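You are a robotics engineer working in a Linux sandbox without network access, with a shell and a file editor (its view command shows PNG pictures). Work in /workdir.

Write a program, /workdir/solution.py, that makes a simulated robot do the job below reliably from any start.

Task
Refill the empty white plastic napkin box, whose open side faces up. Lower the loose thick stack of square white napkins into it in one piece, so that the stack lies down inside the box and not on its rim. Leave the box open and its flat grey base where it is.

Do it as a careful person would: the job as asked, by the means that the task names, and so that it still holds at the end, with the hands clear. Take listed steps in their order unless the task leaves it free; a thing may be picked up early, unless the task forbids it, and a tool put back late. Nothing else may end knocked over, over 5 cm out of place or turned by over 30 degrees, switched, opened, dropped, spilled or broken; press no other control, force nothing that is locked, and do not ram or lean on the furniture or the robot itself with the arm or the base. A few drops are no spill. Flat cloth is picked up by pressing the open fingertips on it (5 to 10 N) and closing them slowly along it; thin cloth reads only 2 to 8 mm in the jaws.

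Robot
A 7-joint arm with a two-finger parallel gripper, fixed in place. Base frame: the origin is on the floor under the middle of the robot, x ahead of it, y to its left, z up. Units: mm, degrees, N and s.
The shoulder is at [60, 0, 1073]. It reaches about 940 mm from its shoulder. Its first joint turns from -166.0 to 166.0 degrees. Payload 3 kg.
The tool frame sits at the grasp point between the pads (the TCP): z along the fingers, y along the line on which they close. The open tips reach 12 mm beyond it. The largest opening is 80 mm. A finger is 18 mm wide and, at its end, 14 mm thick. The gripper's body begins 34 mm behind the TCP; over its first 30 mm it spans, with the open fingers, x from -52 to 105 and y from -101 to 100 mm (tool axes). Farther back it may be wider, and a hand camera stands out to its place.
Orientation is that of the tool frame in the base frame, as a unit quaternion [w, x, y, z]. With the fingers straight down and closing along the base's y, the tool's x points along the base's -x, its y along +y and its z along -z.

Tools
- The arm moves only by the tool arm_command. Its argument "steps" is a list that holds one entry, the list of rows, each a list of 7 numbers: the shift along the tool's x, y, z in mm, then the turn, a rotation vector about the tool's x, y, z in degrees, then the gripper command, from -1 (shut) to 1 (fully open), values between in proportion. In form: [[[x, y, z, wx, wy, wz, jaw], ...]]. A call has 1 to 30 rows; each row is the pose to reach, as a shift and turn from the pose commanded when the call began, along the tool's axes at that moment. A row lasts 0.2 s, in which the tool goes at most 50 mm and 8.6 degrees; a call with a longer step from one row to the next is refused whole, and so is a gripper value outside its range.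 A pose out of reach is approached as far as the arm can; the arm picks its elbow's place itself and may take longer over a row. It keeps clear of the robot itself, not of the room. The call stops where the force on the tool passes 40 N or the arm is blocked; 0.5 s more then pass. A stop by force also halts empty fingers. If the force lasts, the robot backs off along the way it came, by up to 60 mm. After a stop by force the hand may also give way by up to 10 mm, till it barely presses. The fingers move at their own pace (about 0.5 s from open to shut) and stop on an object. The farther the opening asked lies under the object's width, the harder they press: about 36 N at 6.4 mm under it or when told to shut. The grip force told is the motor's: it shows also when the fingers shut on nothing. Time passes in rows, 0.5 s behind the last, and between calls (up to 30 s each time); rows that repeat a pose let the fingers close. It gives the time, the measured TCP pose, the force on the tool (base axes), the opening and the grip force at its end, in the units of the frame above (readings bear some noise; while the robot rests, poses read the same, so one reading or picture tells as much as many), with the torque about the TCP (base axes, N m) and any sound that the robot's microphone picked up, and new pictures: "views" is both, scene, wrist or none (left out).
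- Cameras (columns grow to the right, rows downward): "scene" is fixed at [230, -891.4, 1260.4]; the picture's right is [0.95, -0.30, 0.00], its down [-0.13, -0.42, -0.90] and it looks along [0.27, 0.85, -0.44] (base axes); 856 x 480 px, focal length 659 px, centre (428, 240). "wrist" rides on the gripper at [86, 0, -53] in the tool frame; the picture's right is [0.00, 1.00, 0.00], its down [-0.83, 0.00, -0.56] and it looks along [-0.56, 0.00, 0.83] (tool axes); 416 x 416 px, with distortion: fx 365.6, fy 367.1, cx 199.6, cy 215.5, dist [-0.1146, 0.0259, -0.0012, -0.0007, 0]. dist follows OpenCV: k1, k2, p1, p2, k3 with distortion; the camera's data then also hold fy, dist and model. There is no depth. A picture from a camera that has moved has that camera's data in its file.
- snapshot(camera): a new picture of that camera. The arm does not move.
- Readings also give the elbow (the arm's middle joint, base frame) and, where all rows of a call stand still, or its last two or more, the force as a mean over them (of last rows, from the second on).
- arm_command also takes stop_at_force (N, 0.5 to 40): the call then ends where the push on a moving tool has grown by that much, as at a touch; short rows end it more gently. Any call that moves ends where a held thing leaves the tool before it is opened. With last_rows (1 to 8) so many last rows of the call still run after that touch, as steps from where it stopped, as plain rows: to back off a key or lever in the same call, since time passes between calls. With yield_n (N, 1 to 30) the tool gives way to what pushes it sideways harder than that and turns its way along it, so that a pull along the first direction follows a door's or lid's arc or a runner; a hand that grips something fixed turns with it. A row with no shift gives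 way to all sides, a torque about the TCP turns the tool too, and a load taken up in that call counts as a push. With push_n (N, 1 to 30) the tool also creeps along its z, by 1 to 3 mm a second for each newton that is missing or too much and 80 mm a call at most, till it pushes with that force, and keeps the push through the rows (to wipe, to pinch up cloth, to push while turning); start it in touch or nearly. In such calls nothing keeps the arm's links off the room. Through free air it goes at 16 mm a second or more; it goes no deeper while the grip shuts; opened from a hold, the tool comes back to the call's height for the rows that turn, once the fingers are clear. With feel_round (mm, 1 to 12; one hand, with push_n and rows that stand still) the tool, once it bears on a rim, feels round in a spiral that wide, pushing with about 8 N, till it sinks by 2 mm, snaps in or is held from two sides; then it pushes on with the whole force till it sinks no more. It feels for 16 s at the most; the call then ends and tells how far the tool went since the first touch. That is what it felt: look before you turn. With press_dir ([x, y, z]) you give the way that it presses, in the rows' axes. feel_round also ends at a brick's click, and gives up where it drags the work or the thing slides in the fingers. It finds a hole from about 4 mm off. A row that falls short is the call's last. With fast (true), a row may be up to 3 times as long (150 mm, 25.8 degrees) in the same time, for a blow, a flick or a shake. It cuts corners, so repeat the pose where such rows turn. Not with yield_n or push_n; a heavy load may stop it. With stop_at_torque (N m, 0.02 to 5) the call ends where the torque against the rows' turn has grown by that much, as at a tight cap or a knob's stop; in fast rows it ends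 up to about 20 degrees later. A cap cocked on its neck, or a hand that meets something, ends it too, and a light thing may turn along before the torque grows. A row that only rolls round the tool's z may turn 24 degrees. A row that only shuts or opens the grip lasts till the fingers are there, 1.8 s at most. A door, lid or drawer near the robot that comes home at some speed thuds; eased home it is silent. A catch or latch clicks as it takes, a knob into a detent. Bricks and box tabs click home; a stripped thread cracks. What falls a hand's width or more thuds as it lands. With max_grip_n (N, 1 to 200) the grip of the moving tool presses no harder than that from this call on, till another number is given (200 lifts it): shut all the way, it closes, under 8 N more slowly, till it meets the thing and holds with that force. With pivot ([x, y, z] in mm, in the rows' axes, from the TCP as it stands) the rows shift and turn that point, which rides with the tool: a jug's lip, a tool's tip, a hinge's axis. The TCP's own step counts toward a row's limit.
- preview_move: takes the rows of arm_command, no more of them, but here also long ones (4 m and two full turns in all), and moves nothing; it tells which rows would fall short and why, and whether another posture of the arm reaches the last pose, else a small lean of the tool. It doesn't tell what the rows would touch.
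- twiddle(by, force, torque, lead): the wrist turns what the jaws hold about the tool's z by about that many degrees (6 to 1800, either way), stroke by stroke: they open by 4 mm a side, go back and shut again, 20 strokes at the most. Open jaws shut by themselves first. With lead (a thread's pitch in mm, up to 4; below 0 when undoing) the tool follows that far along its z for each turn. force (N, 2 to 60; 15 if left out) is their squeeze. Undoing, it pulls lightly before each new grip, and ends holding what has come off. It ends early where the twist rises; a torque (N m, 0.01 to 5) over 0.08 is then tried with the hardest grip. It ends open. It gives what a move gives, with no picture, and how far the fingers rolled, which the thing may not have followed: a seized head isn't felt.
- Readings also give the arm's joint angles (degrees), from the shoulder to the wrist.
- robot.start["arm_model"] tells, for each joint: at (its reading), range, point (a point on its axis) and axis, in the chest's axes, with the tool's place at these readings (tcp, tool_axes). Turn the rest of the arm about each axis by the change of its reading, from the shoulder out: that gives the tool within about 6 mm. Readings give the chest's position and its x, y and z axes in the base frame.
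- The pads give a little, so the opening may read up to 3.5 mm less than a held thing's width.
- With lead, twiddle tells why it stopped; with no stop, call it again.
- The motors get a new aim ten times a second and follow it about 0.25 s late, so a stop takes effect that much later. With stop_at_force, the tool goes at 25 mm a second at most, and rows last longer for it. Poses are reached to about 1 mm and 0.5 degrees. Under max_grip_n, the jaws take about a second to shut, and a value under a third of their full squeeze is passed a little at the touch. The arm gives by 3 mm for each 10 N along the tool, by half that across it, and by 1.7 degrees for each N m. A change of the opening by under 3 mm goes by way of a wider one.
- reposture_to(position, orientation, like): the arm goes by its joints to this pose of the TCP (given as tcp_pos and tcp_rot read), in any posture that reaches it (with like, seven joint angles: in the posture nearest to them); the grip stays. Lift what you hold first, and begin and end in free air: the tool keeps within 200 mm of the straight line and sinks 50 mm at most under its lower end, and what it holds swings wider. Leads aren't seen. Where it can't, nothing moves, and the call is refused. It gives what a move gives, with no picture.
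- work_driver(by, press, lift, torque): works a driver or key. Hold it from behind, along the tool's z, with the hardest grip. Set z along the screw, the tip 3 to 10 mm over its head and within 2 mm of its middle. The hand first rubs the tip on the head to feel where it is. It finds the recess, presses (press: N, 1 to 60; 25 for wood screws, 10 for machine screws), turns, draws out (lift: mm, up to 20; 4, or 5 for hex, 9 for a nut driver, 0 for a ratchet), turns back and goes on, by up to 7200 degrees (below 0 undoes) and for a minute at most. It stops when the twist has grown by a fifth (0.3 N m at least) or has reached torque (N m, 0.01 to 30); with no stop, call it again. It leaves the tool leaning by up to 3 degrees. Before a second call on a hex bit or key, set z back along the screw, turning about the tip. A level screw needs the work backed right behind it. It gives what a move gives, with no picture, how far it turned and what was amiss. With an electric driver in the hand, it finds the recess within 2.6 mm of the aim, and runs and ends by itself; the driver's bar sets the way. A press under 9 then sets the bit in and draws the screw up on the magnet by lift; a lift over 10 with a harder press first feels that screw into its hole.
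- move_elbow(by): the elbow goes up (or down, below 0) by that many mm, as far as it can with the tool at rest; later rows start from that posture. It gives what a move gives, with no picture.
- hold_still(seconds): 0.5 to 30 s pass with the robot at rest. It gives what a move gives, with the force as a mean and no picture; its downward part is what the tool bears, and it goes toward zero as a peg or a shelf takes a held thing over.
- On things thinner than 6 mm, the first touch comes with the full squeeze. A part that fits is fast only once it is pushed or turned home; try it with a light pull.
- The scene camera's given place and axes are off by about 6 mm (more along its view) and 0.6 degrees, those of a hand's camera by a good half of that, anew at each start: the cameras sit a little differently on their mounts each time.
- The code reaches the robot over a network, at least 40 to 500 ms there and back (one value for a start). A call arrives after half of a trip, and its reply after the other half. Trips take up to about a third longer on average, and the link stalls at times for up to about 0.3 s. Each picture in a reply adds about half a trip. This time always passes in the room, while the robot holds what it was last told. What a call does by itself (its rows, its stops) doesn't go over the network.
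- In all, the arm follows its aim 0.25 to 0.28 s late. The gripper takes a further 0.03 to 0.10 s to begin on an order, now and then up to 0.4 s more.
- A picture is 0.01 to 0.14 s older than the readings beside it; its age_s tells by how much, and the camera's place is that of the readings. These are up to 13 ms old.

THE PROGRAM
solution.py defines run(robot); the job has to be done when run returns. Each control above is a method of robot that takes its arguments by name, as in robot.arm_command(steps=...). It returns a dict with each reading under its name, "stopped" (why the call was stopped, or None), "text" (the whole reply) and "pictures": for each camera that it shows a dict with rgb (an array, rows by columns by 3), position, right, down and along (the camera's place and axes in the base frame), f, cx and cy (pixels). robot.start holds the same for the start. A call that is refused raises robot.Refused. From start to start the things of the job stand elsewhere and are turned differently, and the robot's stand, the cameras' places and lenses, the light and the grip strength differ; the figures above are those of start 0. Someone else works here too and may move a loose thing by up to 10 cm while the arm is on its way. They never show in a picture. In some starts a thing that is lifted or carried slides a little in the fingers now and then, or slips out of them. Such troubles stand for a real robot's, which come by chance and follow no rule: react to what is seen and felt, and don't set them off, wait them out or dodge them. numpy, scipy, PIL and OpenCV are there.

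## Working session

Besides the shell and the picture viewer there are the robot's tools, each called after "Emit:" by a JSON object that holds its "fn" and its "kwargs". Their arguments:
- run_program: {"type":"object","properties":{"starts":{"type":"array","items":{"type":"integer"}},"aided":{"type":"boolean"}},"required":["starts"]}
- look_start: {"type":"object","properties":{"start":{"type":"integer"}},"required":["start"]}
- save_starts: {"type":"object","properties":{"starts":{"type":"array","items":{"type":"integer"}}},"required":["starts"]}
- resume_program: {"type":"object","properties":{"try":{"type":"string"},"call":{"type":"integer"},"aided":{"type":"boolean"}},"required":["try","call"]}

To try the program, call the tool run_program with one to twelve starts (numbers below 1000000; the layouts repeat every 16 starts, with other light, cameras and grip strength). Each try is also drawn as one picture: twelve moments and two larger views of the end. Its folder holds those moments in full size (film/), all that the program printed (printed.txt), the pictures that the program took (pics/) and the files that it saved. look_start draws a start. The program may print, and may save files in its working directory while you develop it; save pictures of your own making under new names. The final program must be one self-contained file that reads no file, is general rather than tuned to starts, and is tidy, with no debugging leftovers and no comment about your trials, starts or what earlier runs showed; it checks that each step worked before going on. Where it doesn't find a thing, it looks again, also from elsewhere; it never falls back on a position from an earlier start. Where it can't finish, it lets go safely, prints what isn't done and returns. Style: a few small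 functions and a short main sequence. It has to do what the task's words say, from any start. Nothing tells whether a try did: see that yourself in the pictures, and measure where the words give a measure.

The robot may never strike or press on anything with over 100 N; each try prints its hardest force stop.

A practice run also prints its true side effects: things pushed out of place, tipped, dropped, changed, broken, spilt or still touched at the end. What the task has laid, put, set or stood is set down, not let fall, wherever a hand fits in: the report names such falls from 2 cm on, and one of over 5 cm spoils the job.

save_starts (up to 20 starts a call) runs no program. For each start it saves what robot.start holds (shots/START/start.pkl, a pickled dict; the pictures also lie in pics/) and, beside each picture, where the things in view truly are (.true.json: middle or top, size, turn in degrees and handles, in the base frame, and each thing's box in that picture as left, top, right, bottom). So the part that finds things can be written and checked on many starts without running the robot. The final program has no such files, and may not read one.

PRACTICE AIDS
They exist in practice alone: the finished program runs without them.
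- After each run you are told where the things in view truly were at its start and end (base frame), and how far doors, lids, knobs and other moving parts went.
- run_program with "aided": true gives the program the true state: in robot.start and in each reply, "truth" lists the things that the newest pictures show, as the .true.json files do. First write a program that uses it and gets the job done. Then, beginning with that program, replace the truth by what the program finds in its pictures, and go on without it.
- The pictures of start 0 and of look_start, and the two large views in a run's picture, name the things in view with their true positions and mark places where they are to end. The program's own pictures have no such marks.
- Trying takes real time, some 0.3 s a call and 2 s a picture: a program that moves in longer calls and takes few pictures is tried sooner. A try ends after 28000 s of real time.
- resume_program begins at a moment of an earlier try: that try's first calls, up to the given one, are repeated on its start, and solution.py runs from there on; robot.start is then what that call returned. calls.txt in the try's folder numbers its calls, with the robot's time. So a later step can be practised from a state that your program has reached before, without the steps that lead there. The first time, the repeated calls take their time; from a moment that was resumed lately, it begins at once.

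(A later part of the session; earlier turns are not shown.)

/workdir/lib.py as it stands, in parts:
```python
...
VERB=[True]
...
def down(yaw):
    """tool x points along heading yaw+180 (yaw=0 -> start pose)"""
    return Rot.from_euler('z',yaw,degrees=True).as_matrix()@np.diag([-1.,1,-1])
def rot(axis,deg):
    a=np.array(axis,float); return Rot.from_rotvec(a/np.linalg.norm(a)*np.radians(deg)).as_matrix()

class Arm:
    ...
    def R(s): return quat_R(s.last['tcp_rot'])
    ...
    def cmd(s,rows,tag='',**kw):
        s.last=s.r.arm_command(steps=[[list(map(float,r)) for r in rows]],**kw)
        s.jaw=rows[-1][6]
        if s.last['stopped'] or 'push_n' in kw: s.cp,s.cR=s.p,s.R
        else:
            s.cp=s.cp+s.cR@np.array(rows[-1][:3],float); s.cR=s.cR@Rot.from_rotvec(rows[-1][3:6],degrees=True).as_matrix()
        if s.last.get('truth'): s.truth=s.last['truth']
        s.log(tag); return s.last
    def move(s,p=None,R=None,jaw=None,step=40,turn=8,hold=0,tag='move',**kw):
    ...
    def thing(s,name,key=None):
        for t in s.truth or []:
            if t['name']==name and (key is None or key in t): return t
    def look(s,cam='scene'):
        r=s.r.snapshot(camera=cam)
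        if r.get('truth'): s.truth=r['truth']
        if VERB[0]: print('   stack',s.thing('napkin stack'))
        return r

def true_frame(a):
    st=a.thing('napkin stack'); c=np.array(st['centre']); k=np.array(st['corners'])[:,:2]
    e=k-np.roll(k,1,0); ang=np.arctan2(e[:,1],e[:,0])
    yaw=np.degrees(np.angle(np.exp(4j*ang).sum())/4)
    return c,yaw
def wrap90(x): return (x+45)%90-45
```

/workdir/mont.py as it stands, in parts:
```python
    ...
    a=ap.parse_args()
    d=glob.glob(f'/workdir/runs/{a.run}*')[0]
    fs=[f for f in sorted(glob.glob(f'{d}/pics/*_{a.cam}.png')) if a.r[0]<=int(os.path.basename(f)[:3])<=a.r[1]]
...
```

```bash
cd /workdir; cat > solution.py <<'EOF'
import sys,pickle; sys.path.insert(0,'/workdir')
from lib import *
VERB[0]=False
def run(robot):
    a=Arm(robot)
    def show(tag):
        a.look('wrist'); st=a.thing('napkin stack'); print(f"{tag} err={a.p-a.cp} gap={a.last['finger_gap']} gf={a.last['finger_force']} c={st['centre']} top={st['top_z']} q4={a.last['joint angles'][3]}")
    c,yaw=true_frame(a); phi=np.degrees(np.arctan2(c[1],c[0]-60))
    b=np.array([393,-781,810.]); by=146
    head=phi+wrap90(yaw+45-phi); R=down(head); g=c+R[:,0]*60
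    a.move([g[0],g[1],835],R,jaw=.6,step=48)
    a.move([g[0],g[1],779],R,step=12,hold=2)
    a.move(jaw=-1,hold=5,max_grip_n=25)
    a.move(a.cp*[1,1,0]+[0,0,870],step=12,hold=1); show('lift')
    c,yaw=true_frame(a); d=a.R.T@(c-a.p)
    phi=np.degrees(np.arctan2(b[1],b[0]-60)); h2=phi+wrap90(by+45-phi); R2=down(h2)
    p=b-R2@d; p[2]=870
    a.move(p,R2,step=20,turn=5,hold=2); show('over')
    for t in (0,3,6,9,12):
        Rt=R2@rot([0,1,0],t); q=b-Rt@d; q[2]=824
        print(t,robot.preview_move(steps=[[[*(a.cR.T@(q-a.cp)),0,t,0,-1]]])['text'][:150].replace('\n',' | '))
    p[2]=823.5; a.move(p,step=5,hold=2); show('low')
    if abs(robot.start['tcp_pos'][0]+44.2)<.15:
        a.move(jaw=0,hold=3); show('open')
    else:
        for f in (12,8,5,3,2,1):
            a.move(jaw=-1,hold=3,max_grip_n=f); show(f'ease{f}')
        a.move(jaw=0,hold=3); show('open')
    a.move(a.cp+[0,0,50],jaw=1)
EOF
```

```text
(no output)
```

Emit:
{"fn": "run_program", "kwargs": {"starts": [4,20,36], "aided": true}}

```text
start 4: the program ran to its end; ended at 21 s after 17 calls; force stops 0; side effects: none; picture: runs/009_start4/film.png
truly, at the start (base frame, mm): napkin stack middle [332.0, -474.0, 767.0]
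truly, at the end (base frame, mm): napkin stack middle [392.0, -777.0, 767.0]; napkin box base middle [561.0, -702.0, 757.0], turned -133.0 degrees; napkin box middle [437.0, -901.0, 780.0], turned 132.0 degrees
lift err=[-0.6 -0.1 -0.2] gap=17.6 gf=22.3 c=[330.0, -478.0, 841.0] top=876.0 q4=138.8
over err=[-1.1 -0.2 -0.1] gap=15.4 gf=21.0 c=[389.0, -764.0, 814.0] top=878.0 q4=53.8
0 every row is in reach
3 every row is in reach
6 would fall short: row 1 (row 1: the arm is stretched; short by 9.0 mm and 1.0 degrees; no clear posture reaches the last pose from here; it does with 
9 would fall short: row 1 (row 1: the arm is stretched; short by 21.0 mm and 4.0 degrees; no clear posture reaches the last pose from here; it does with
12 would fall short: row 1 (row 1: the arm is stretched; short by 28.0 mm and 7.0 degrees; no clear posture reaches the last pose from here; it does with
low err=[-0.3  0.3  0.1] gap=15.4 gf=21.3 c=[392.0, -779.0, 789.0] top=831.0 q4=52.9
open err=[-0.3  0.3  0. ] gap=39.2 gf=0.1 c=[392.0, -777.0, 767.0] top=784.0 q4=52.9

start 20: the program ran to its end; ended at 28 s after 29 calls; force stops 0; side effects: none; picture: runs/009_start20/film.png
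truly, at the start (base frame, mm): napkin stack middle [332.0, -474.0, 767.0]
truly, at the end (base frame, mm): napkin stack middle [392.0, -780.0, 769.0]; napkin box top [392.0, -782.0, 753.0], turned 147.0 degrees; napkin box middle [392.0, -782.0, 780.0], turned 147.0 degrees; napkin box base middle [560.0, -702.0, 757.0], turned -133.0 degrees
lift err=[-0.3  0.6  0.1] gap=24.4 gf=26.1 c=[332.0, -476.0, 854.0] top=876.0 q4=139.1
over err=[0.2 0.2 0.6] gap=24.4 gf=25.6 c=[393.0, -780.0, 855.0] top=877.0 q4=53.9
0 every row is in reach
3 every row is in reach
6 would fall short: row 1 (row 1: the arm is stretched; short by 7.0 mm and 1.0 degrees; no clear posture reaches the last pose from here; it does with 
9 would fall short: row 1 (row 1: the arm is stretched; short by 20.0 mm and 4.0 degrees; no clear posture reaches the last pose from here; it does with
12 would fall short: row 1 (row 1: the arm is stretched; short by 26.0 mm and 7.0 degrees; no clear posture reaches the last pose from here; it does with
low err=[-0.5  0.3 -0.4] gap=24.4 gf=25.8 c=[393.0, -780.0, 807.0] top=829.0 q4=53.0
ease12 err=[-0.4  0.1 -0.4] gap=19.9 gf=9.8 c=[393.0, -782.0, 791.0] top=830.0 q4=52.9
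ease8 err=[-0.4  0.1 -0.5] gap=19.9 gf=9.8 c=[393.0, -782.0, 791.0] top=830.0 q4=52.9
ease5 err=[-0.4  0.1 -0.6] gap=20.9 gf=6.4 c=[393.0, -782.0, 791.0] top=830.0 q4=52.9
ease3 err=[-0.4  0.1 -0.7] gap=21.9 gf=4.7 c=[393.0, -782.0, 791.0] top=830.0 q4=52.9
ease2 err=[-0.5  0.1 -0.5] gap=22.2 gf=3.9 c=[393.0, -782.0, 791.0] top=830.0 q4=52.9
ease1 err=[-0.5  0.2 -0.6] gap=22.7 gf=3.3 c=[393.0, -782.0, 791.0] top=830.0 q4=52.9
open err=[-0.5  0.2 -0.6] gap=39.9 gf=0.1 c=[392.0, -780.0, 769.0] top=786.0 q4=52.9

start 36: the program ran to its end; ended at 31 s after 29 calls; force stops 0; side effects: none; picture: runs/009_start36/film.png
truly, at the start (base frame, mm): napkin stack middle [332.0, -474.0, 767.0]
truly, at the end (base frame, mm): napkin stack middle [393.0, -798.0, 767.0]; napkin box base middle [560.0, -702.0, 757.0], turned -133.0 degrees; napkin box middle [439.0, -919.0, 780.0], turned 134.0 degrees
lift err=[-1.3  0.2 -0.5] gap=9.2 gf=20.9 c=[332.0, -466.0, 812.0] top=874.0 q4=139.1
over err=[-0.2  0.1 -0.1] gap=9.2 gf=20.5 c=[391.0, -780.0, 812.0] top=874.0 q4=45.6
0 every row is in reach
3 would fall short: row 1 (row 1: the arm is stretched; short by 10.0 mm and 1.0 degrees; no clear posture reaches the last pose from here; it does with
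6 would fall short: row 1 (row 1: the arm is stretched; short by 28.0 mm and 4.0 degrees; no clear posture reaches the last pose from here; it does with
9 would fall short: row 1 (row 1: the arm is stretched; short by 34.0 mm and 6.0 degrees; no clear posture reaches the last pose from here; it does with
12 would fall short: row 1 (row 1: the arm is stretched; short by 40.0 mm and 10.0 degrees; no clear posture reaches the last pose from here; it does wit
low err=[-0.2  0.2 -0.5] gap=2.9 gf=20.7 c=[392.0, -801.0, 787.0] top=826.0 q4=43.8
ease12 err=[-0.1  0.2 -0.5] gap=3.3 gf=13.5 c=[392.0, -801.0, 787.0] top=826.0 q4=43.8
ease8 err=[-0.1  0.2 -0.5] gap=3.9 gf=9.4 c=[392.0, -800.0, 787.0] top=826.0 q4=43.8
ease5 err=[-0.1  0.2 -0.6] gap=4.5 gf=5.9 c=[392.0, -801.0, 787.0] top=826.0 q4=43.8
ease3 err=[-0.1  0.2 -0.6] gap=4.8 gf=5.3 c=[392.0, -801.0, 787.0] top=826.0 q4=43.8
ease2 err=[-0.1  0.2 -0.6] gap=4.8 gf=5.0 c=[392.0, -801.0, 787.0] top=826.0 q4=43.8
ease1 err=[-0.1  0.4 -0.7] gap=5.1 gf=3.7 c=[392.0, -801.0, 787.0] top=826.0 q4=43.9
open err=[-0.1  0.3 -0.7] gap=40.2 gf=0.0 c=[393.0, -798.0, 767.0] top=784.0 q4=43.9
```

```bash
cd /workdir; cat > solution.py <<'EOF'
import sys,pickle,json; sys.path.insert(0,'/workdir')
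from lib import *
VERB[0]=False
Arm.log=lambda s,t:None
def rel(a,head):
    c,yaw=true_frame(a); d=down(head).T@(c-a.p)
    return dict(gap=a.last['finger_gap'],gf=a.last['finger_force'],d=d.round(1).tolist(),dyaw=round(wrap90(yaw+45-head),1))
def trial(a,rng,home,out,REC,k):
    c,yaw=true_frame(a)
    phi=np.degrees(np.arctan2(c[1],c[0]-60))
    P=dict(mode=str(rng.choice(['direct','stage','ramp'])),d0=round(rng.uniform(48,63),1),z=round(rng.uniform(775,780),1),f=float(rng.choice([18,24,30])),lat=round(rng.uniform(-1,1),1),ye=round(rng.uniform(-1,1),1))
    if k==0: P.update(mode='direct',d0=60,z=779,f=25,lat=0,ye=0)
    head=phi+wrap90(yaw+45-phi)+P['ye']
    H=down(head); R=H
    g=c+H[:,0]*P['d0']+H[:,1]*P['lat']; g[2]=P['z']
    w=2*(72-P['d0']+9); j=min(1,(w+12)/40-1)
    a.move(g+[0,0,25],R,jaw=j,step=48)
    a.move(g,R,step=12,hold=2)
    P['d0']=round(-rel(a,head)['d'][0],1)
    if P['mode']=='direct': a.move(jaw=-1,hold=1,max_grip_n=P['f'])
    elif P['mode']=='stage':
        a.move(jaw=-1,hold=1,max_grip_n=7); P['g1']=a.last['finger_gap']; a.move(jaw=-1,hold=1,max_grip_n=P['f'])
    else:
        a.cmd([[0,0,0,0,0,0,max(-1,(w+12-3.5*i)/40-1)] for i in range(1,14)],max_grip_n=P['f'])
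    a.look('wrist'); P['closed']=rel(a,head); P['zt']=round(a.p[2],1)
    r=a.move(a.cp+[0,0,32],step=10)
    if not r['stopped']:
        t=home+H[:,0]*60; t[2]=a.cp[2]
        r=a.move(t,step=15)
    s=a.look('wrist'); P['lifted']=rel(a,head); P['stop']=bool(r['stopped'])
    REC.append(dict(tag='held',pics=s['pictures'],p=a.p,R=a.R,truth=a.truth,gap=a.last['finger_gap'],P=P)); pickle.dump(REC,open('rec.pkl','wb'))
    a.move(a.cp*[1,1,0]+[0,0,P['z']+3],step=10)
    a.move(jaw=.85)
    a.move(a.cp+[0,0,25],views='wrist')
    out.write(json.dumps(P)+'\n'); out.flush()
def run(robot):
    a=Arm(robot); rng=np.random.default_rng(int(abs(a.p[0])*10+abs(a.p[1])*1000+robot.start['pictures']['wrist']['rgb'].sum()))
    out=open('trials.txt','w'); REC=[]
    c,yaw=true_frame(a); phi=np.degrees(np.arctan2(c[1],c[0]-60)); H=down(phi+wrap90(yaw+45-phi))
    a.move(c+H[:,0]*60+[0,0,110],H,step=48,views='wrist')
    home=true_frame(a)[0].astype(float)
    for k in range(13): trial(a,rng,home,out,REC,k)
EOF
cat > an.py <<'EOF'
import glob,json,sys
T=[]
for pat in sys.argv[1:]:
  for f in sorted(glob.glob(f'runs/{pat}_*/trials.txt')):
    for k,l in enumerate(open(f)):
        P=json.loads(l); P['run']=f.split('/')[1][9:]+f'.{k}'; T.append(P)
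T.sort(key=lambda P:(P['mode'],P['d0']))
m=None
for P in T:
    if P['mode']!=m: m=P['mode']; print('\n'+m,'(run d0 z f | closed gap sag)')
    c,l=P['closed'],P['lifted']; sag=l['d'][2]-c['d'][2]
    print(f"{P['run']} {P['d0']:.0f} {P['zt']-700:.0f} {c['gf']:.0f}|{-c['d'][0]:.0f} {c['gap']:.0f} {sag:.0f}{' STOP' if P['stop'] else ''}{' BAD' if sag>9 else ''}",end='; ')
EOF
```

```text
(no output)
```

Emit:
{"fn": "run_program", "kwargs": {"starts": [4,36,8,2,9,12,13,14,5,42,48,50], "aided": true}}

```text
start 4: the program ran to its end; ended at 157 s after 134 calls; force stops 0; side effects: none; picture: runs/010_start4/film.png
truly, at the start (base frame, mm): napkin stack middle [332.0, -474.0, 767.0]
truly, at the end (base frame, mm): napkin stack middle [352.0, -484.0, 767.0]; napkin wrapper middle [619.0, -353.0, 769.0]; napkin box middle [393.0, -781.0, 780.0], turned 146.0 degrees; napkin box base middle [561.0, -702.0, 757.0], turned -133.0 degrees

start 36: the program ran to its end; ended at 160 s after 130 calls; force stops 0; side effects: none; picture: runs/010_start36/film.png
truly, at the start (base frame, mm): napkin stack middle [332.0, -474.0, 767.0]
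truly, at the end (base frame, mm): napkin stack middle [333.0, -479.0, 767.0]; napkin wrapper middle [619.0, -353.0, 769.0]; napkin box base middle [560.0, -702.0, 757.0], turned -133.0 degrees; napkin box middle [393.0, -781.0, 780.0], turned 146.0 degrees

start 8: the program ran to its end; ended at 153 s after 138 calls; force stops 0; side effects: none; picture: runs/010_start8/film.png
truly, at the start (base frame, mm): napkin stack middle [438.0, 368.0, 767.0]; napkin box top [561.0, 218.0, 753.0], turned 34.0 degrees; napkin box middle [561.0, 218.0, 780.0], turned 34.0 degrees
truly, at the end (base frame, mm): napkin stack middle [434.0, 368.0, 767.0]; napkin box middle [561.0, 218.0, 780.0], turned 34.0 degrees; napkin wrapper middle [318.0, 655.0, 769.0]; napkin box base middle [666.0, 596.0, 757.0], turned -43.0 degrees

start 2: the program ran to its end; ended at 192 s after 134 calls; force stops 0; side effects: none; picture: runs/010_start2/film.png
truly, at the start (base frame, mm): napkin stack middle [438.0, 368.0, 767.0]
truly, at the end (base frame, mm): napkin stack middle [442.0, 368.0, 767.0]; napkin wrapper middle [318.0, 655.0, 769.0]; napkin box middle [730.0, 362.0, 780.0], turned -144.0 degrees; napkin box base middle [666.0, 596.0, 757.0], turned -43.0 degrees

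start 9: the program ran to its end; ended at 165 s after 133 calls; force stops 0; side effects: none; picture: runs/010_start9/film.png
truly, at the start (base frame, mm): napkin stack middle [438.0, 438.0, 767.0]
truly, at the end (base frame, mm): napkin stack middle [442.0, 438.0, 767.0]; napkin wrapper middle [318.0, 725.0, 769.0]; napkin box middle [704.0, 498.0, 780.0], turned -142.0 degrees; napkin box base middle [666.0, 666.0, 757.0], turned -43.0 degrees

start 12: the program ran to its end; ended at 190 s after 133 calls; force stops 0; side effects: none; picture: runs/010_start12/film.png
truly, at the start (base frame, mm): napkin stack middle [403.0, 403.0, 767.0]; napkin box top [618.0, 335.0, 753.0], turned -147.0 degrees; napkin wrapper middle [282.0, 690.0, 769.0]
truly, at the end (base frame, mm): napkin stack middle [403.0, 402.0, 767.0]; napkin box middle [618.0, 335.0, 780.0], turned -147.0 degrees; napkin wrapper middle [282.0, 690.0, 769.0]; napkin box base middle [631.0, 631.0, 757.0], turned -43.0 degrees

start 13: the program ran to its end; ended at 176 s after 133 calls; force stops 0; side effects: none; picture: runs/010_start13/film.png
truly, at the start (base frame, mm): napkin stack middle [438.0, 438.0, 767.0]; napkin box top [717.0, 359.0, 753.0], turned -59.0 degrees
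truly, at the end (base frame, mm): napkin stack middle [446.0, 440.0, 767.0]; napkin box top [717.0, 359.0, 753.0], turned -59.0 degrees; napkin wrapper middle [318.0, 725.0, 769.0]; napkin box middle [717.0, 359.0, 780.0], turned -59.0 degrees; napkin box base middle [666.0, 666.0, 757.0], turned -43.0 degrees

start 14: the program ran to its end; ended at 183 s after 133 calls; force stops 0; side effects: none; picture: runs/010_start14/film.png
truly, at the start (base frame, mm): napkin stack middle [368.0, 368.0, 767.0]; napkin box top [511.0, 114.0, 753.0], turned 48.0 degrees; napkin box middle [511.0, 114.0, 780.0], turned 48.0 degrees
truly, at the end (base frame, mm): napkin stack middle [371.0, 371.0, 767.0]; napkin box middle [511.0, 114.0, 780.0], turned 48.0 degrees; napkin wrapper middle [247.0, 655.0, 769.0]; napkin box base middle [596.0, 596.0, 757.0], turned -43.0 degrees

start 5: the program ran to its end; ended at 219 s after 130 calls; force stops 0; side effects: none; picture: runs/010_start5/film.png
truly, at the start (base frame, mm): napkin stack middle [403.0, 332.0, 767.0]; napkin wrapper middle [283.0, 619.0, 769.0]
truly, at the end (base frame, mm): napkin stack middle [409.0, 334.0, 767.0]; napkin wrapper middle [283.0, 619.0, 769.0]; napkin box base middle [631.0, 560.0, 757.0], turned -43.0 degrees

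start 42: the program ran to its end; ended at 193 s after 138 calls; force stops 0; side effects: none; picture: runs/010_start42/film.png
truly, at the start (base frame, mm): napkin stack middle [570.0, -100.0, 767.0]; napkin box top [503.0, -389.0, 753.0], turned 83.0 degrees; napkin box middle [503.0, -389.0, 780.0], turned 83.0 degrees
truly, at the end (base frame, mm): napkin stack middle [566.0, -96.0, 767.0]; napkin wrapper middle [688.0, 188.0, 769.0]; napkin box middle [503.0, -389.0, 780.0], turned 83.0 degrees; napkin box base middle [892.0, -100.0, 757.0], turned -88.0 degrees

start 48: the program ran to its end; ended at 157 s after 136 calls; force stops 0; side effects: none; picture: runs/010_start48/film.png
truly, at the start (base frame, mm): napkin stack middle [520.0, -100.0, 767.0]; napkin box top [499.0, -327.0, 753.0], turned -65.0 degrees; napkin box middle [499.0, -327.0, 780.0], turned -65.0 degrees
truly, at the end (base frame, mm): napkin stack middle [532.0, -105.0, 767.0]; napkin box middle [499.0, -327.0, 780.0], turned -65.0 degrees; napkin wrapper middle [638.0, 188.0, 769.0]; napkin box base middle [842.0, -100.0, 757.0], turned -88.0 degrees

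start 50: the program ran to its end; ended at 159 s after 136 calls; force stops 0; side effects: none; picture: runs/010_start50/film.png
truly, at the start (base frame, mm): napkin stack middle [438.0, 368.0, 767.0]
truly, at the end (base frame, mm): napkin stack middle [441.0, 369.0, 767.0]; napkin wrapper middle [318.0, 655.0, 769.0]; napkin box middle [730.0, 362.0, 780.0], turned -144.0 degrees; napkin box base middle [666.0, 596.0, 757.0], turned -43.0 degrees
```

```bash
cd /workdir; python3 an.py 010
```

```text
direct (run d0 z f | closed gap sag)
8.6 49 79 19|50 50 12 BAD; 9.5 49 77 20|54 43 3; 9.2 49 75 17|54 44 2; 48.1 49 81 20|53 42 4; 12.6 50 77 20|54 42 1; 4.11 50 76 25|62 25 4; 9.10 50 78 31|53 40 1; 42.9 50 80 18|53 42 3; 36.9 50 78 16|62 27 6; 14.10 51 76 21|53 43 2; 36.6 51 79 16|63 27 5; 5.4 51 79 20|63 26 4; 2.7 52 76 29|53 40 1; 2.2 52 76 21|53 43 2; 5.6 52 78 16|54 44 20 STOP BAD; 50.2 52 80 22|53 42 3; 48.3 53 77 20|53 43 1; 48.2 53 79 16|53 45 13 BAD; 9.7 53 79 19|53 43 3; 2.8 54 76 22|53 42 2; 14.8 54 76 25|53 42 3; 36.3 55 80 16|62 27 4; 36.12 55 80 25|63 24 3; 5.11 55 80 24|64 24 16 BAD; 2.5 56 78 20|58 37 14 BAD; 5.1 56 78 20|54 40 15 BAD; 12.12 56 79 21|58 35 5; 48.7 57 80 18|62 27 6; 13.1 57 75 7|83 0 33 BAD; 4.4 57 79 15|57 37 6; 8.1 57 77 21|63 26 4; 8.2 57 80 17|67 21 16 BAD; 14.11 58 77 26|65 23 2; 8.0 58 79 20|69 16 2; 9.9 59 79 19|64 26 19 STOP BAD; 13.6 59 76 19|62 26 4; 5.8 59 77 26|63 25 4; 12.4 59 78 24|67 18 10 BAD; 12.3 59 80 20|64 24 1; 14.0 59 79 19|67 19 16 BAD; 13.2 60 76 17|63 27 5; 14.1 60 78 18|68 18 9 BAD; 4.6 60 80 15|63 27 15 BAD; 9.0 60 79 23|62 26 4; 2.0 60 79 22|62 25 4; 12.2 60 79 16|62 27 4; 36.0 60 79 21|69 16 3; 4.0 60 79 22|63 26 5; 5.10 60 76 26|63 25 4; 13.11 60 76 21|63 26 4; 50.0 60 80 21|63 26 5; 12.0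 60 81 22|63 25 5; 9.12 60 76 30|62 24 3; 13.0 61 80 22|64 25 2; 14.3 61 76 16|63 27 9 BAD; 42.8 61 81 15|63 27 7; 5.0 61 80 19|63 26 5; 2.11 61 77 17|63 27 6; 48.0 61 80 21|63 26 4; 42.11 61 77 15|62 28 5; 42.0 62 80 22|63 24 4; 12.7 63 77 15|63 27 3; 50.6 63 80 25|62 25 4; 5.9 63 76 20|63 26 4; 50.9 63 79 15|63 27 4; 48.5 64 80 20|63 26 5; 
ramp (run d0 z f | closed gap sag)
36.5 49 79 2|64 32 21 STOP BAD; 2.1 49 81 27|53 41 2; 14.6 49 77 16|53 45 1; 2.6 50 80 0|64 35 9 STOP; 36.2 50 79 27|53 40 14 BAD; 9.1 50 80 30|53 40 13 BAD; 14.12 50 80 20|52 43 14 BAD; 8.12 50 76 20|53 43 1; 5.3 51 80 16|63 28 6; 5.2 51 77 20|54 42 11 BAD; 42.12 52 75 26|54 42 1; 2.4 52 79 16|54 44 12 BAD; 13.12 53 78 16|53 44 13 BAD; 13.10 53 78 15|53 44 13 BAD; 4.7 53 79 22|53 42 1; 12.5 53 80 26|53 41 4; 9.3 54 78 15|54 44 2; 42.7 54 76 15|54 45 2; 12.10 54 77 26|53 41 3; 4.9 55 77 20|53 42 1; 14.2 55 79 0|66 38 32 BAD; 48.12 56 79 0|64 40 14 BAD; 13.4 56 80 24|63 25 4; 13.5 57 79 24|62 26 4; 4.5 57 78 15|57 39 14 BAD; 36.8 58 77 21|63 26 5; 36.10 58 79 28|63 24 3; 48.9 58 76 18|64 27 5; 5.12 58 78 20|63 25 4; 36.7 58 77 16|63 27 5; 13.3 59 77 23|63 26 4; 50.5 60 79 22|62 25 5; 8.4 60 80 22|64 25 2; 9.6 60 77 20|63 28 2; 5.5 60 80 0|64 41 6; 14.5 60 78 25|64 25 3; 36.1 60 79 21|63 26 4; 13.8 60 78 22|62 26 4; 14.7 61 77 19|64 26 2; 36.11 61 76 27|62 25 4; 5.7 61 77 27|63 25 4; 50.8 61 78 22|63 25 3; 4.8 61 80 26|62 25 4; 50.1 61 77 15|63 28 5; 36.4 62 79 28|63 25 4; 12.1 62 77 27|62 25 4; 4.2 62 79 15|63 28 6; 50.4 62 78 22|62 27 4; 12.8 63 80 21|63 25 2; 
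stage (run d0 z f | closed gap sag)
8.8 48 79 19|53 43 1; 50.3 48 76 14|54 46 4; 48.8 49 80 19|53 43 13 BAD; 8.11 49 80 25|52 42 4; 48.6 49 77 19|54 43 2; 8.9 49 77 26|53 42 2; 42.6 50 78 25|53 41 2; 50.7 50 78 22|53 42 2; 2.10 50 80 29|53 39 11 BAD; 13.7 51 79 19|53 43 2; 14.4 51 77 15|53 45 2; 42.2 51 78 14|53 45 13 BAD; 4.12 53 78 13|53 45 16 STOP BAD; 42.10 53 76 16|54 44 2; 12.9 54 76 26|54 42 2; 42.3 54 78 23|53 42 3; 4.10 54 78 23|53 42 15 BAD; 50.10 54 79 20|53 43 13 BAD; 9.4 55 77 19|55 42 13 BAD; 4.3 55 77 24|54 41 3; 42.4 56 79 26|63 25 3; 2.3 57 77 17|63 27 5; 48.10 58 79 20|62 26 5; 9.8 58 80 19|62 28 2; 9.11 58 81 29|62 23 4; 8.3 58 80 17|63 27 4; 4.1 58 76 26|62 26 5; 12.11 59 77 21|63 26 4; 8.5 59 78 20|64 26 3; 13.9 59 78 25|62 26 4; 8.10 60 76 17|64 27 5; 50.11 60 80 20|62 26 5; 2.9 61 78 20|62 27 5; 48.11 61 76 20|63 26 5; 8.7 61 76 28|63 25 3; 42.1 61 76 15|63 28 4; 48.4 62 79 16|63 27 5; 50.12 62 77 21|62 26 6; 2.12 63 77 29|62 24 4; 42.5 63 79 26|62 25 5; 14.9 64 76 16|63 27 2; 
```

```bash
cd /workdir; python3 - <<'EOF'
import pickle,cv2,numpy as np
rows=[]
for s in (1,6,11,15):
    R=pickle.load(open(f'runs/007_start{s}/rec.pkl','rb'))
    ims=[cv2.resize(r['pics']['wrist']['rgb'][...,::-1],None,fx=.6,fy=.6,interpolation=cv2.INTER_AREA) for r in R if r['tag'] in('b1','b2','b3','s2','pre','over','end')]
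    rows.append(np.hstack(ims))
cv2.imwrite('/tmp/m.png',np.vstack(rows))
EOF
```

```text
(no output)
```

View /tmp/m.png

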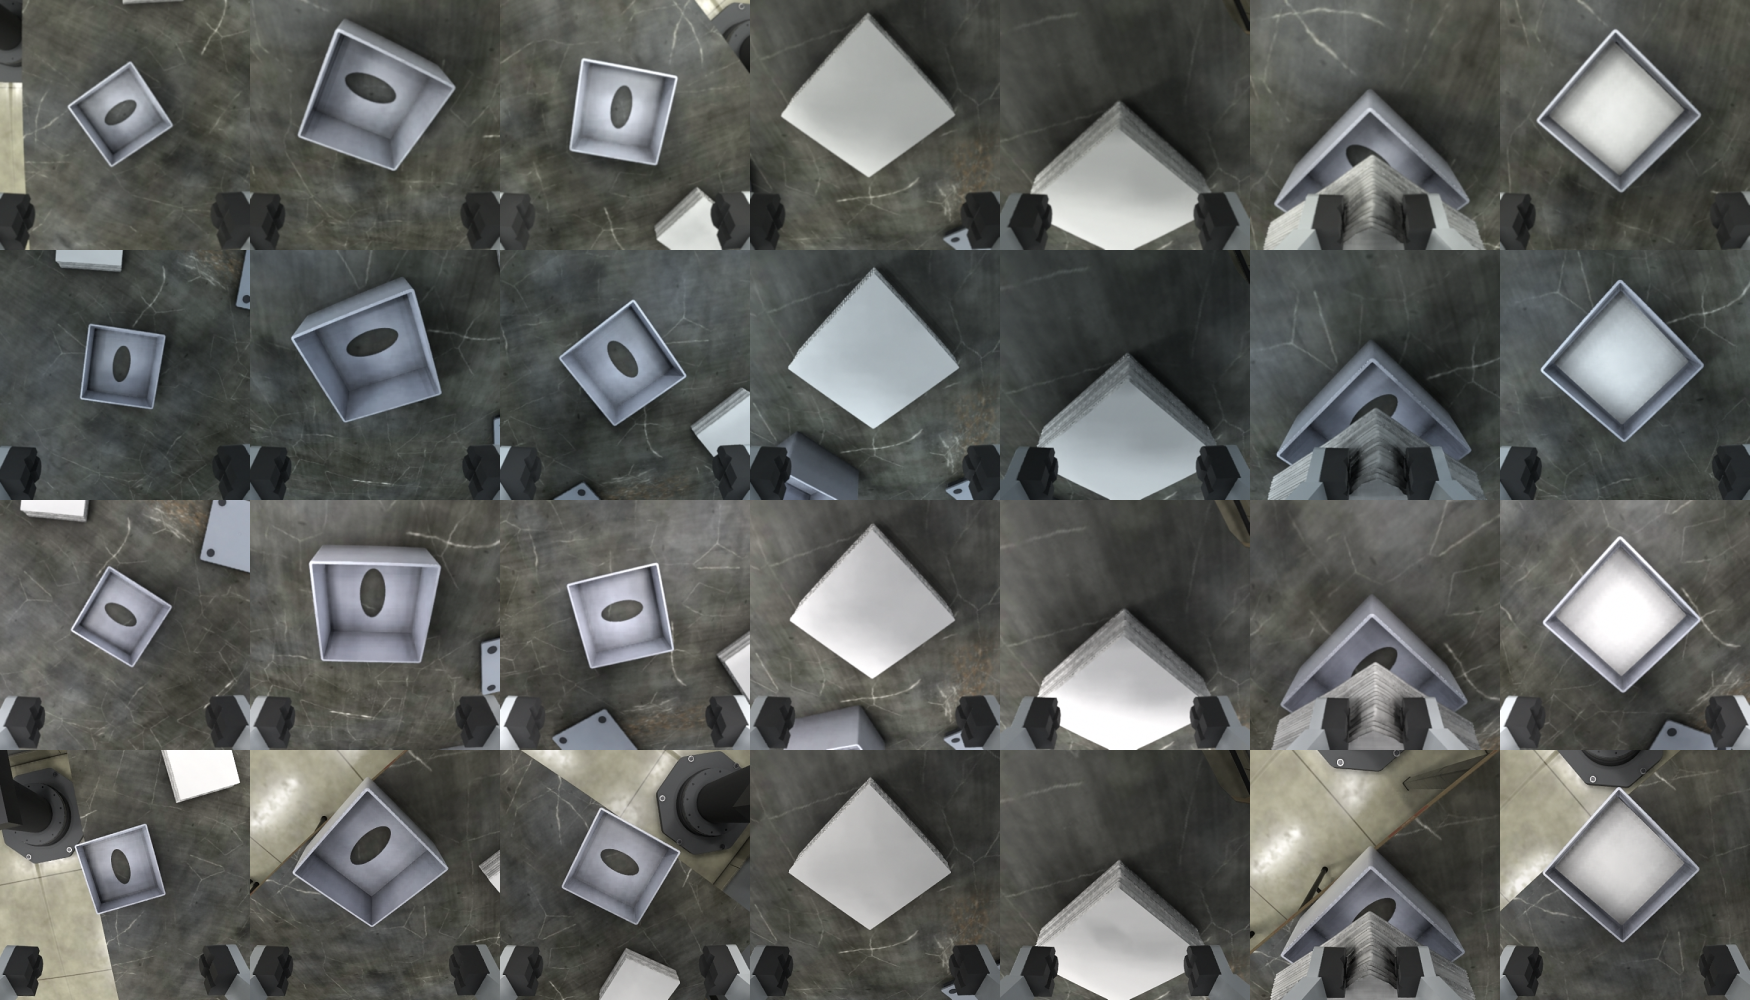

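```bash
cd /workdir; cat > vis.py <<'EOF'
import cv2
import numpy as np
from scipy.ndimage import map_coordinates
from scipy.optimize import least_squares
from scipy.spatial.transform import Rotation

TABLE = 750.0                       # rough height of the counter; refined from the pictures
STACK, THICK = 103.0, 34.0          # side and thickness of the stack
RIM, WALL, DEEP = 113.5, 2.5, 60.0  # side of the rim's centre line, wall thickness, box height
SHOULDER = np.array([60.0, 0.0])
SQUARE = np.array([[1, 1, 0], [-1, 1, 0], [-1, -1, 0], [1, -1, 0]]) / 2


# ---------------------------------------------------------------- poses (4 x 4, mm and degrees)

def pose(shift=(0, 0, 0), turn=(0, 0, 0)):
    T = np.eye(4)
    T[:3, :3] = Rotation.from_rotvec(turn, degrees=True).as_matrix()
    T[:3, 3] = shift
    return T


def place(T, points):
    return np.asarray(points, float) @ T[:3, :3].T + T[:3, 3]


def yaw(T):
    return np.degrees(np.arctan2(T[1, 0], T[0, 0]))


def tilt(T):
    return np.degrees(np.arccos(np.clip(abs(T[2, 2]), 0, 1)))


def tool_pose(reading):
    w, x, y, z = reading["tcp_rot"]
    return pose(reading["tcp_pos"], Rotation.from_quat([x, y, z, w]).as_rotvec(degrees=True))


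def stack_corners(T):
    """The four top corners, then the four under them. A thing's pose is that of its top."""
    return place(T, np.vstack([SQUARE * STACK, SQUARE * STACK - [0, 0, THICK]]))


# ---------------------------------------------------------------- seeing

class View:
    """One picture with its camera; `mount` corrects the camera's given place."""

    def __init__(self, reading, camera, mount=np.eye(4)):
        pic = reading["pictures"][camera]
        self.given = np.eye(4)
        self.given[:3] = np.column_stack([pic[k] for k in ("right", "down", "along", "position")])
        self.mount = mount
        self.focal = np.array([pic["f"], pic.get("fy", pic["f"])])
        self.centre = np.array([pic["cx"], pic["cy"]])
        self.dist = np.asarray(pic.get("dist", np.zeros(5)), float)
        self.grey = cv2.GaussianBlur(pic["rgb"].astype(np.float32).mean(axis=2), (0, 0), 0.6)
        self.free = np.ones(self.grey.shape, np.uint8)
        if camera == "wrist":
            self.hide_fingers(tool_pose(reading), reading["finger_gap"] / 2)

    def hide_fingers(self, tool, half):
        for side in (1, -1):
            for sections in (((13, -2, 15), (-10, -2, 15)), ((-1, 8, 16), (-28, 12, 30))):
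                self.hide(place(tool, [(x, side * (half + y), z) for z, *ys in sections
                                       for y in ys for x in (-11, 11)]))

    def hide(self, points):
        hull = cv2.convexHull(self.project(points).astype(np.int32))
        cv2.fillConvexPoly(self.free, hull, 0)
        cv2.polylines(self.free, [hull], True, 0, 7)

    def eye(self):
        return (self.given @ self.mount)[:3, 3]

    def project(self, points):
        q = place(np.linalg.inv(self.given @ self.mount), points)
        x, y = np.moveaxis(np.clip(q[..., :2] / np.maximum(q[..., 2:], 1), -1.2, 1.2), -1, 0)
        k1, k2, p1, p2, k3 = self.dist
        r = x * x + y * y
        g = 1 + r * (k1 + r * (k2 + r * k3))
        bent = [x * g + 2 * p1 * x * y + p2 * (r + 2 * x * x), y * g + p1 * (r + 2 * y * y) + 2 * p2 * x * y]
        return np.stack(bent, -1) * self.focal + self.centre

    def sample(self, pixels):
        """Brightness at these pixels, and whether they are in sight."""
        at = [pixels[..., 1], pixels[..., 0]]
        return map_coordinates(self.grey, at, order=1, mode="nearest"), map_coordinates(self.free, at, order=0) > 0


def square_score(light, seen, kind, cell, k):
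    """For each cell of a top-down picture, how well an upright square fits around it."""
    side = int(round((RIM if kind == "box" else STACK) / cell / 2))
    sides = []
    for axis in (0, 1):
        along = (lambda n: (n, 1)) if axis == 0 else (lambda n: (1, n))
        smooth = cv2.blur(light, along(5))
        before, after = np.roll(smooth, k, axis), np.roll(smooth, -k, axis)
        ok = seen * np.roll(seen, k, axis) * np.roll(seen, -k, axis)
        for sign in (1, -1):
            edge = (smooth - np.maximum(before, after)) / 0.15 if kind == "box" else sign * (before - after) / 0.3
            line = cv2.blur(np.clip(edge, -0.5, 1) * ok, along(2 * side - 3))
            sides.append(np.roll(line, -sign * side, axis))
    score = np.mean(np.sqrt(np.maximum(sides, 0)), axis=0)
    if kind == "stack":
        inside = (2 * side - 9,) * 2
        mean = cv2.blur(light, inside)
        spread = np.sqrt(np.maximum(cv2.blur(light * light, inside) - mean * mean, 0))
        score += 0.6 * np.minimum(mean - np.percentile(light[seen > 0], 99.5), 0) - spread
    return score


def search(view, kind, middle, half):
    """Level poses of the thing within `half` of `middle`, at its height, likeliest first."""
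    cell = 2.0
    n = int((half + RIM) / cell)
    steps = np.arange(-n, n + 1) * cell
    ground = np.stack([*np.meshgrid(steps, steps), np.zeros((2 * n + 1,) * 2)], -1) + middle
    grey, seen = view.sample(view.project(ground))
    if seen.sum() < 500:
        return []
    layers = np.dstack([np.log(grey + 10), seen]).astype(np.float32)
    k = int(np.clip(np.linalg.norm(view.eye() - middle) / view.focal[0] * 1.6 + 1, 2, 4))
    best, turn = np.full(seen.shape, -1.0), np.zeros(seen.shape)
    for angle in range(0, 90, 3):
        M = cv2.getRotationMatrix2D((n, n), angle, 1)
        turned = cv2.warpAffine(layers, M, seen.shape)
        score = square_score(turned[..., 0].copy(), np.floor(turned[..., 1] + 0.01), kind, cell, k)
        score = cv2.warpAffine(score, M, seen.shape, flags=cv2.WARP_INVERSE_MAP | cv2.INTER_NEAREST)
        turn[score > best] = angle
        best = np.maximum(best, score)
    radius = np.linalg.norm(ground[..., :2] - SHOULDER, axis=-1)
    best[(radius < 250) | (radius > 1000) | (np.linalg.norm(ground - middle, axis=-1) > half)] = -1
    peaks = np.argwhere((best == cv2.dilate(best, np.ones((41, 41)))) & (best > 0.25))
    peaks = sorted(map(tuple, peaks), key=lambda p: -best[p])[:3]
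    return [(pose(ground[p], (0, 0, turn[p])), best[p]) for p in peaks]
EOF
cat > t_scene.py <<'EOF'
import glob,json,time,re,sys
from vis import *
def load(base):
    pic=json.load(open(base+'.json')); pic['rgb']=cv2.imread(base+'.png')[...,::-1].copy(); return pic
ST={0:(520,-100),1:(438,368),2:(438,368),3:(368,368),4:(332,-474),5:(403,332),6:(438,368),7:(403,332),8:(438,368),9:(438,438),10:(570,-100),11:(438,368),12:(403,403),13:(438,438),14:(368,368),15:(520,-100)}
BX={0:(499,-327,-65),1:(580,167,-98),2:(730,362,-144),3:(582,263,55),4:(393,-781,146),5:(0,0,0),6:(643,289,138),7:(564,232,-32),8:(561,218,34),9:(704,498,-142),10:(503,-389,83),11:(681,343,27),12:(618,335,-147),13:(717,359,-59),14:(511,114,48),15:(356,-251,-84)}
if __name__=='__main__':
  for d in sorted(glob.glob('shots/*'),key=lambda d:int(d[6:])):
    s=int(d[6:]); v=View({'pictures':{'scene':load(d+'/pics/000_scene')}},'scene'); t=time.time(); o=f'{s:3d}'
    for kind,z,tr in (('stack',784,ST[s%16]),('box',810,BX[s%16])):
        r=search(v,kind,np.array([400,0,z]),900)
        o+=f' {kind}:'+''.join(f" {sc:.2f}@{np.linalg.norm(T[:2,3]-tr[:2]):<4.0f}" for T,sc in r)
        if kind=='box' and r: o+=f" dyaw {(yaw(r[0][0])-tr[2]+45)%90-45:.0f}"+(f' {r[0][0][:2,3]}' if s==5 else '')
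    print(o,f'{time.time()-t:.1f}s')
EOF
python3 t_scene.py
```

```text
  0 stack: 0.98@18   0.56@298  0.48@889  box: 0.93@13   0.93@13   0.40@382  dyaw -1 2.9s
  1 stack: 0.99@16   0.50@279  box: 0.75@14   0.47@352  0.26@127  dyaw -1 3.0s
  2 stack: 1.00@7    0.56@294  0.56@295  box: 0.76@6    0.29@218  0.28@198  dyaw 0 2.9s
  3 stack: 0.99@24   0.99@25   0.50@290  box: 0.65@16   0.65@14   0.31@124  dyaw 2 2.8s
  4 stack: 1.00@2    0.51@306  0.28@332  box: 0.82@1    0.40@307  0.37@403  dyaw -2 3.1s
  5 stack: 0.97@28   0.64@316  0.39@665  box: 0.83@818  0.45@660  0.43@625  dyaw -24 [802. 160.] 3.0s
  6 stack: 0.95@8    0.62@330  0.34@401  box: 0.96@5    0.36@378  0.36@112  dyaw 0 2.9s
  7 stack: 0.98@26   0.50@283  box: 0.67@23   0.30@289  0.29@93   dyaw 2 2.9s
  8 stack: 0.98@6    0.98@8    0.57@295  box: 0.87@9    0.31@346  0.29@116  dyaw -1 3.0s
  9 stack: 0.99@39   0.40@253  0.40@255  box: 0.63@40   0.63@41   0.44@278  dyaw 1 3.1s
 10 stack: 1.00@8    0.60@296  0.39@339  box: 0.90@6    0.39@475  0.34@477  dyaw 1 3.0s
 11 stack: 0.97@19   0.51@300  0.33@213  box: 0.86@12   0.30@113  0.30@112  dyaw 0 3.0s
 12 stack: 0.99@30   0.58@310  0.50@192  box: 0.82@22   0.39@263  0.35@340  dyaw 0 3.1s
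 13 stack: 1.00@2    1.00@6    0.60@328  box: 0.92@3    0.43@356  0.42@470  dyaw -1 2.9s
 14 stack: 0.99@19   0.62@284  0.39@679  box: 0.88@15   0.34@377  0.33@434  dyaw 0 3.1s
 15 stack: 0.99@11   0.99@8    0.44@251  box: 0.50@20   0.50@18   0.29@129  dyaw 0 3.1s
```

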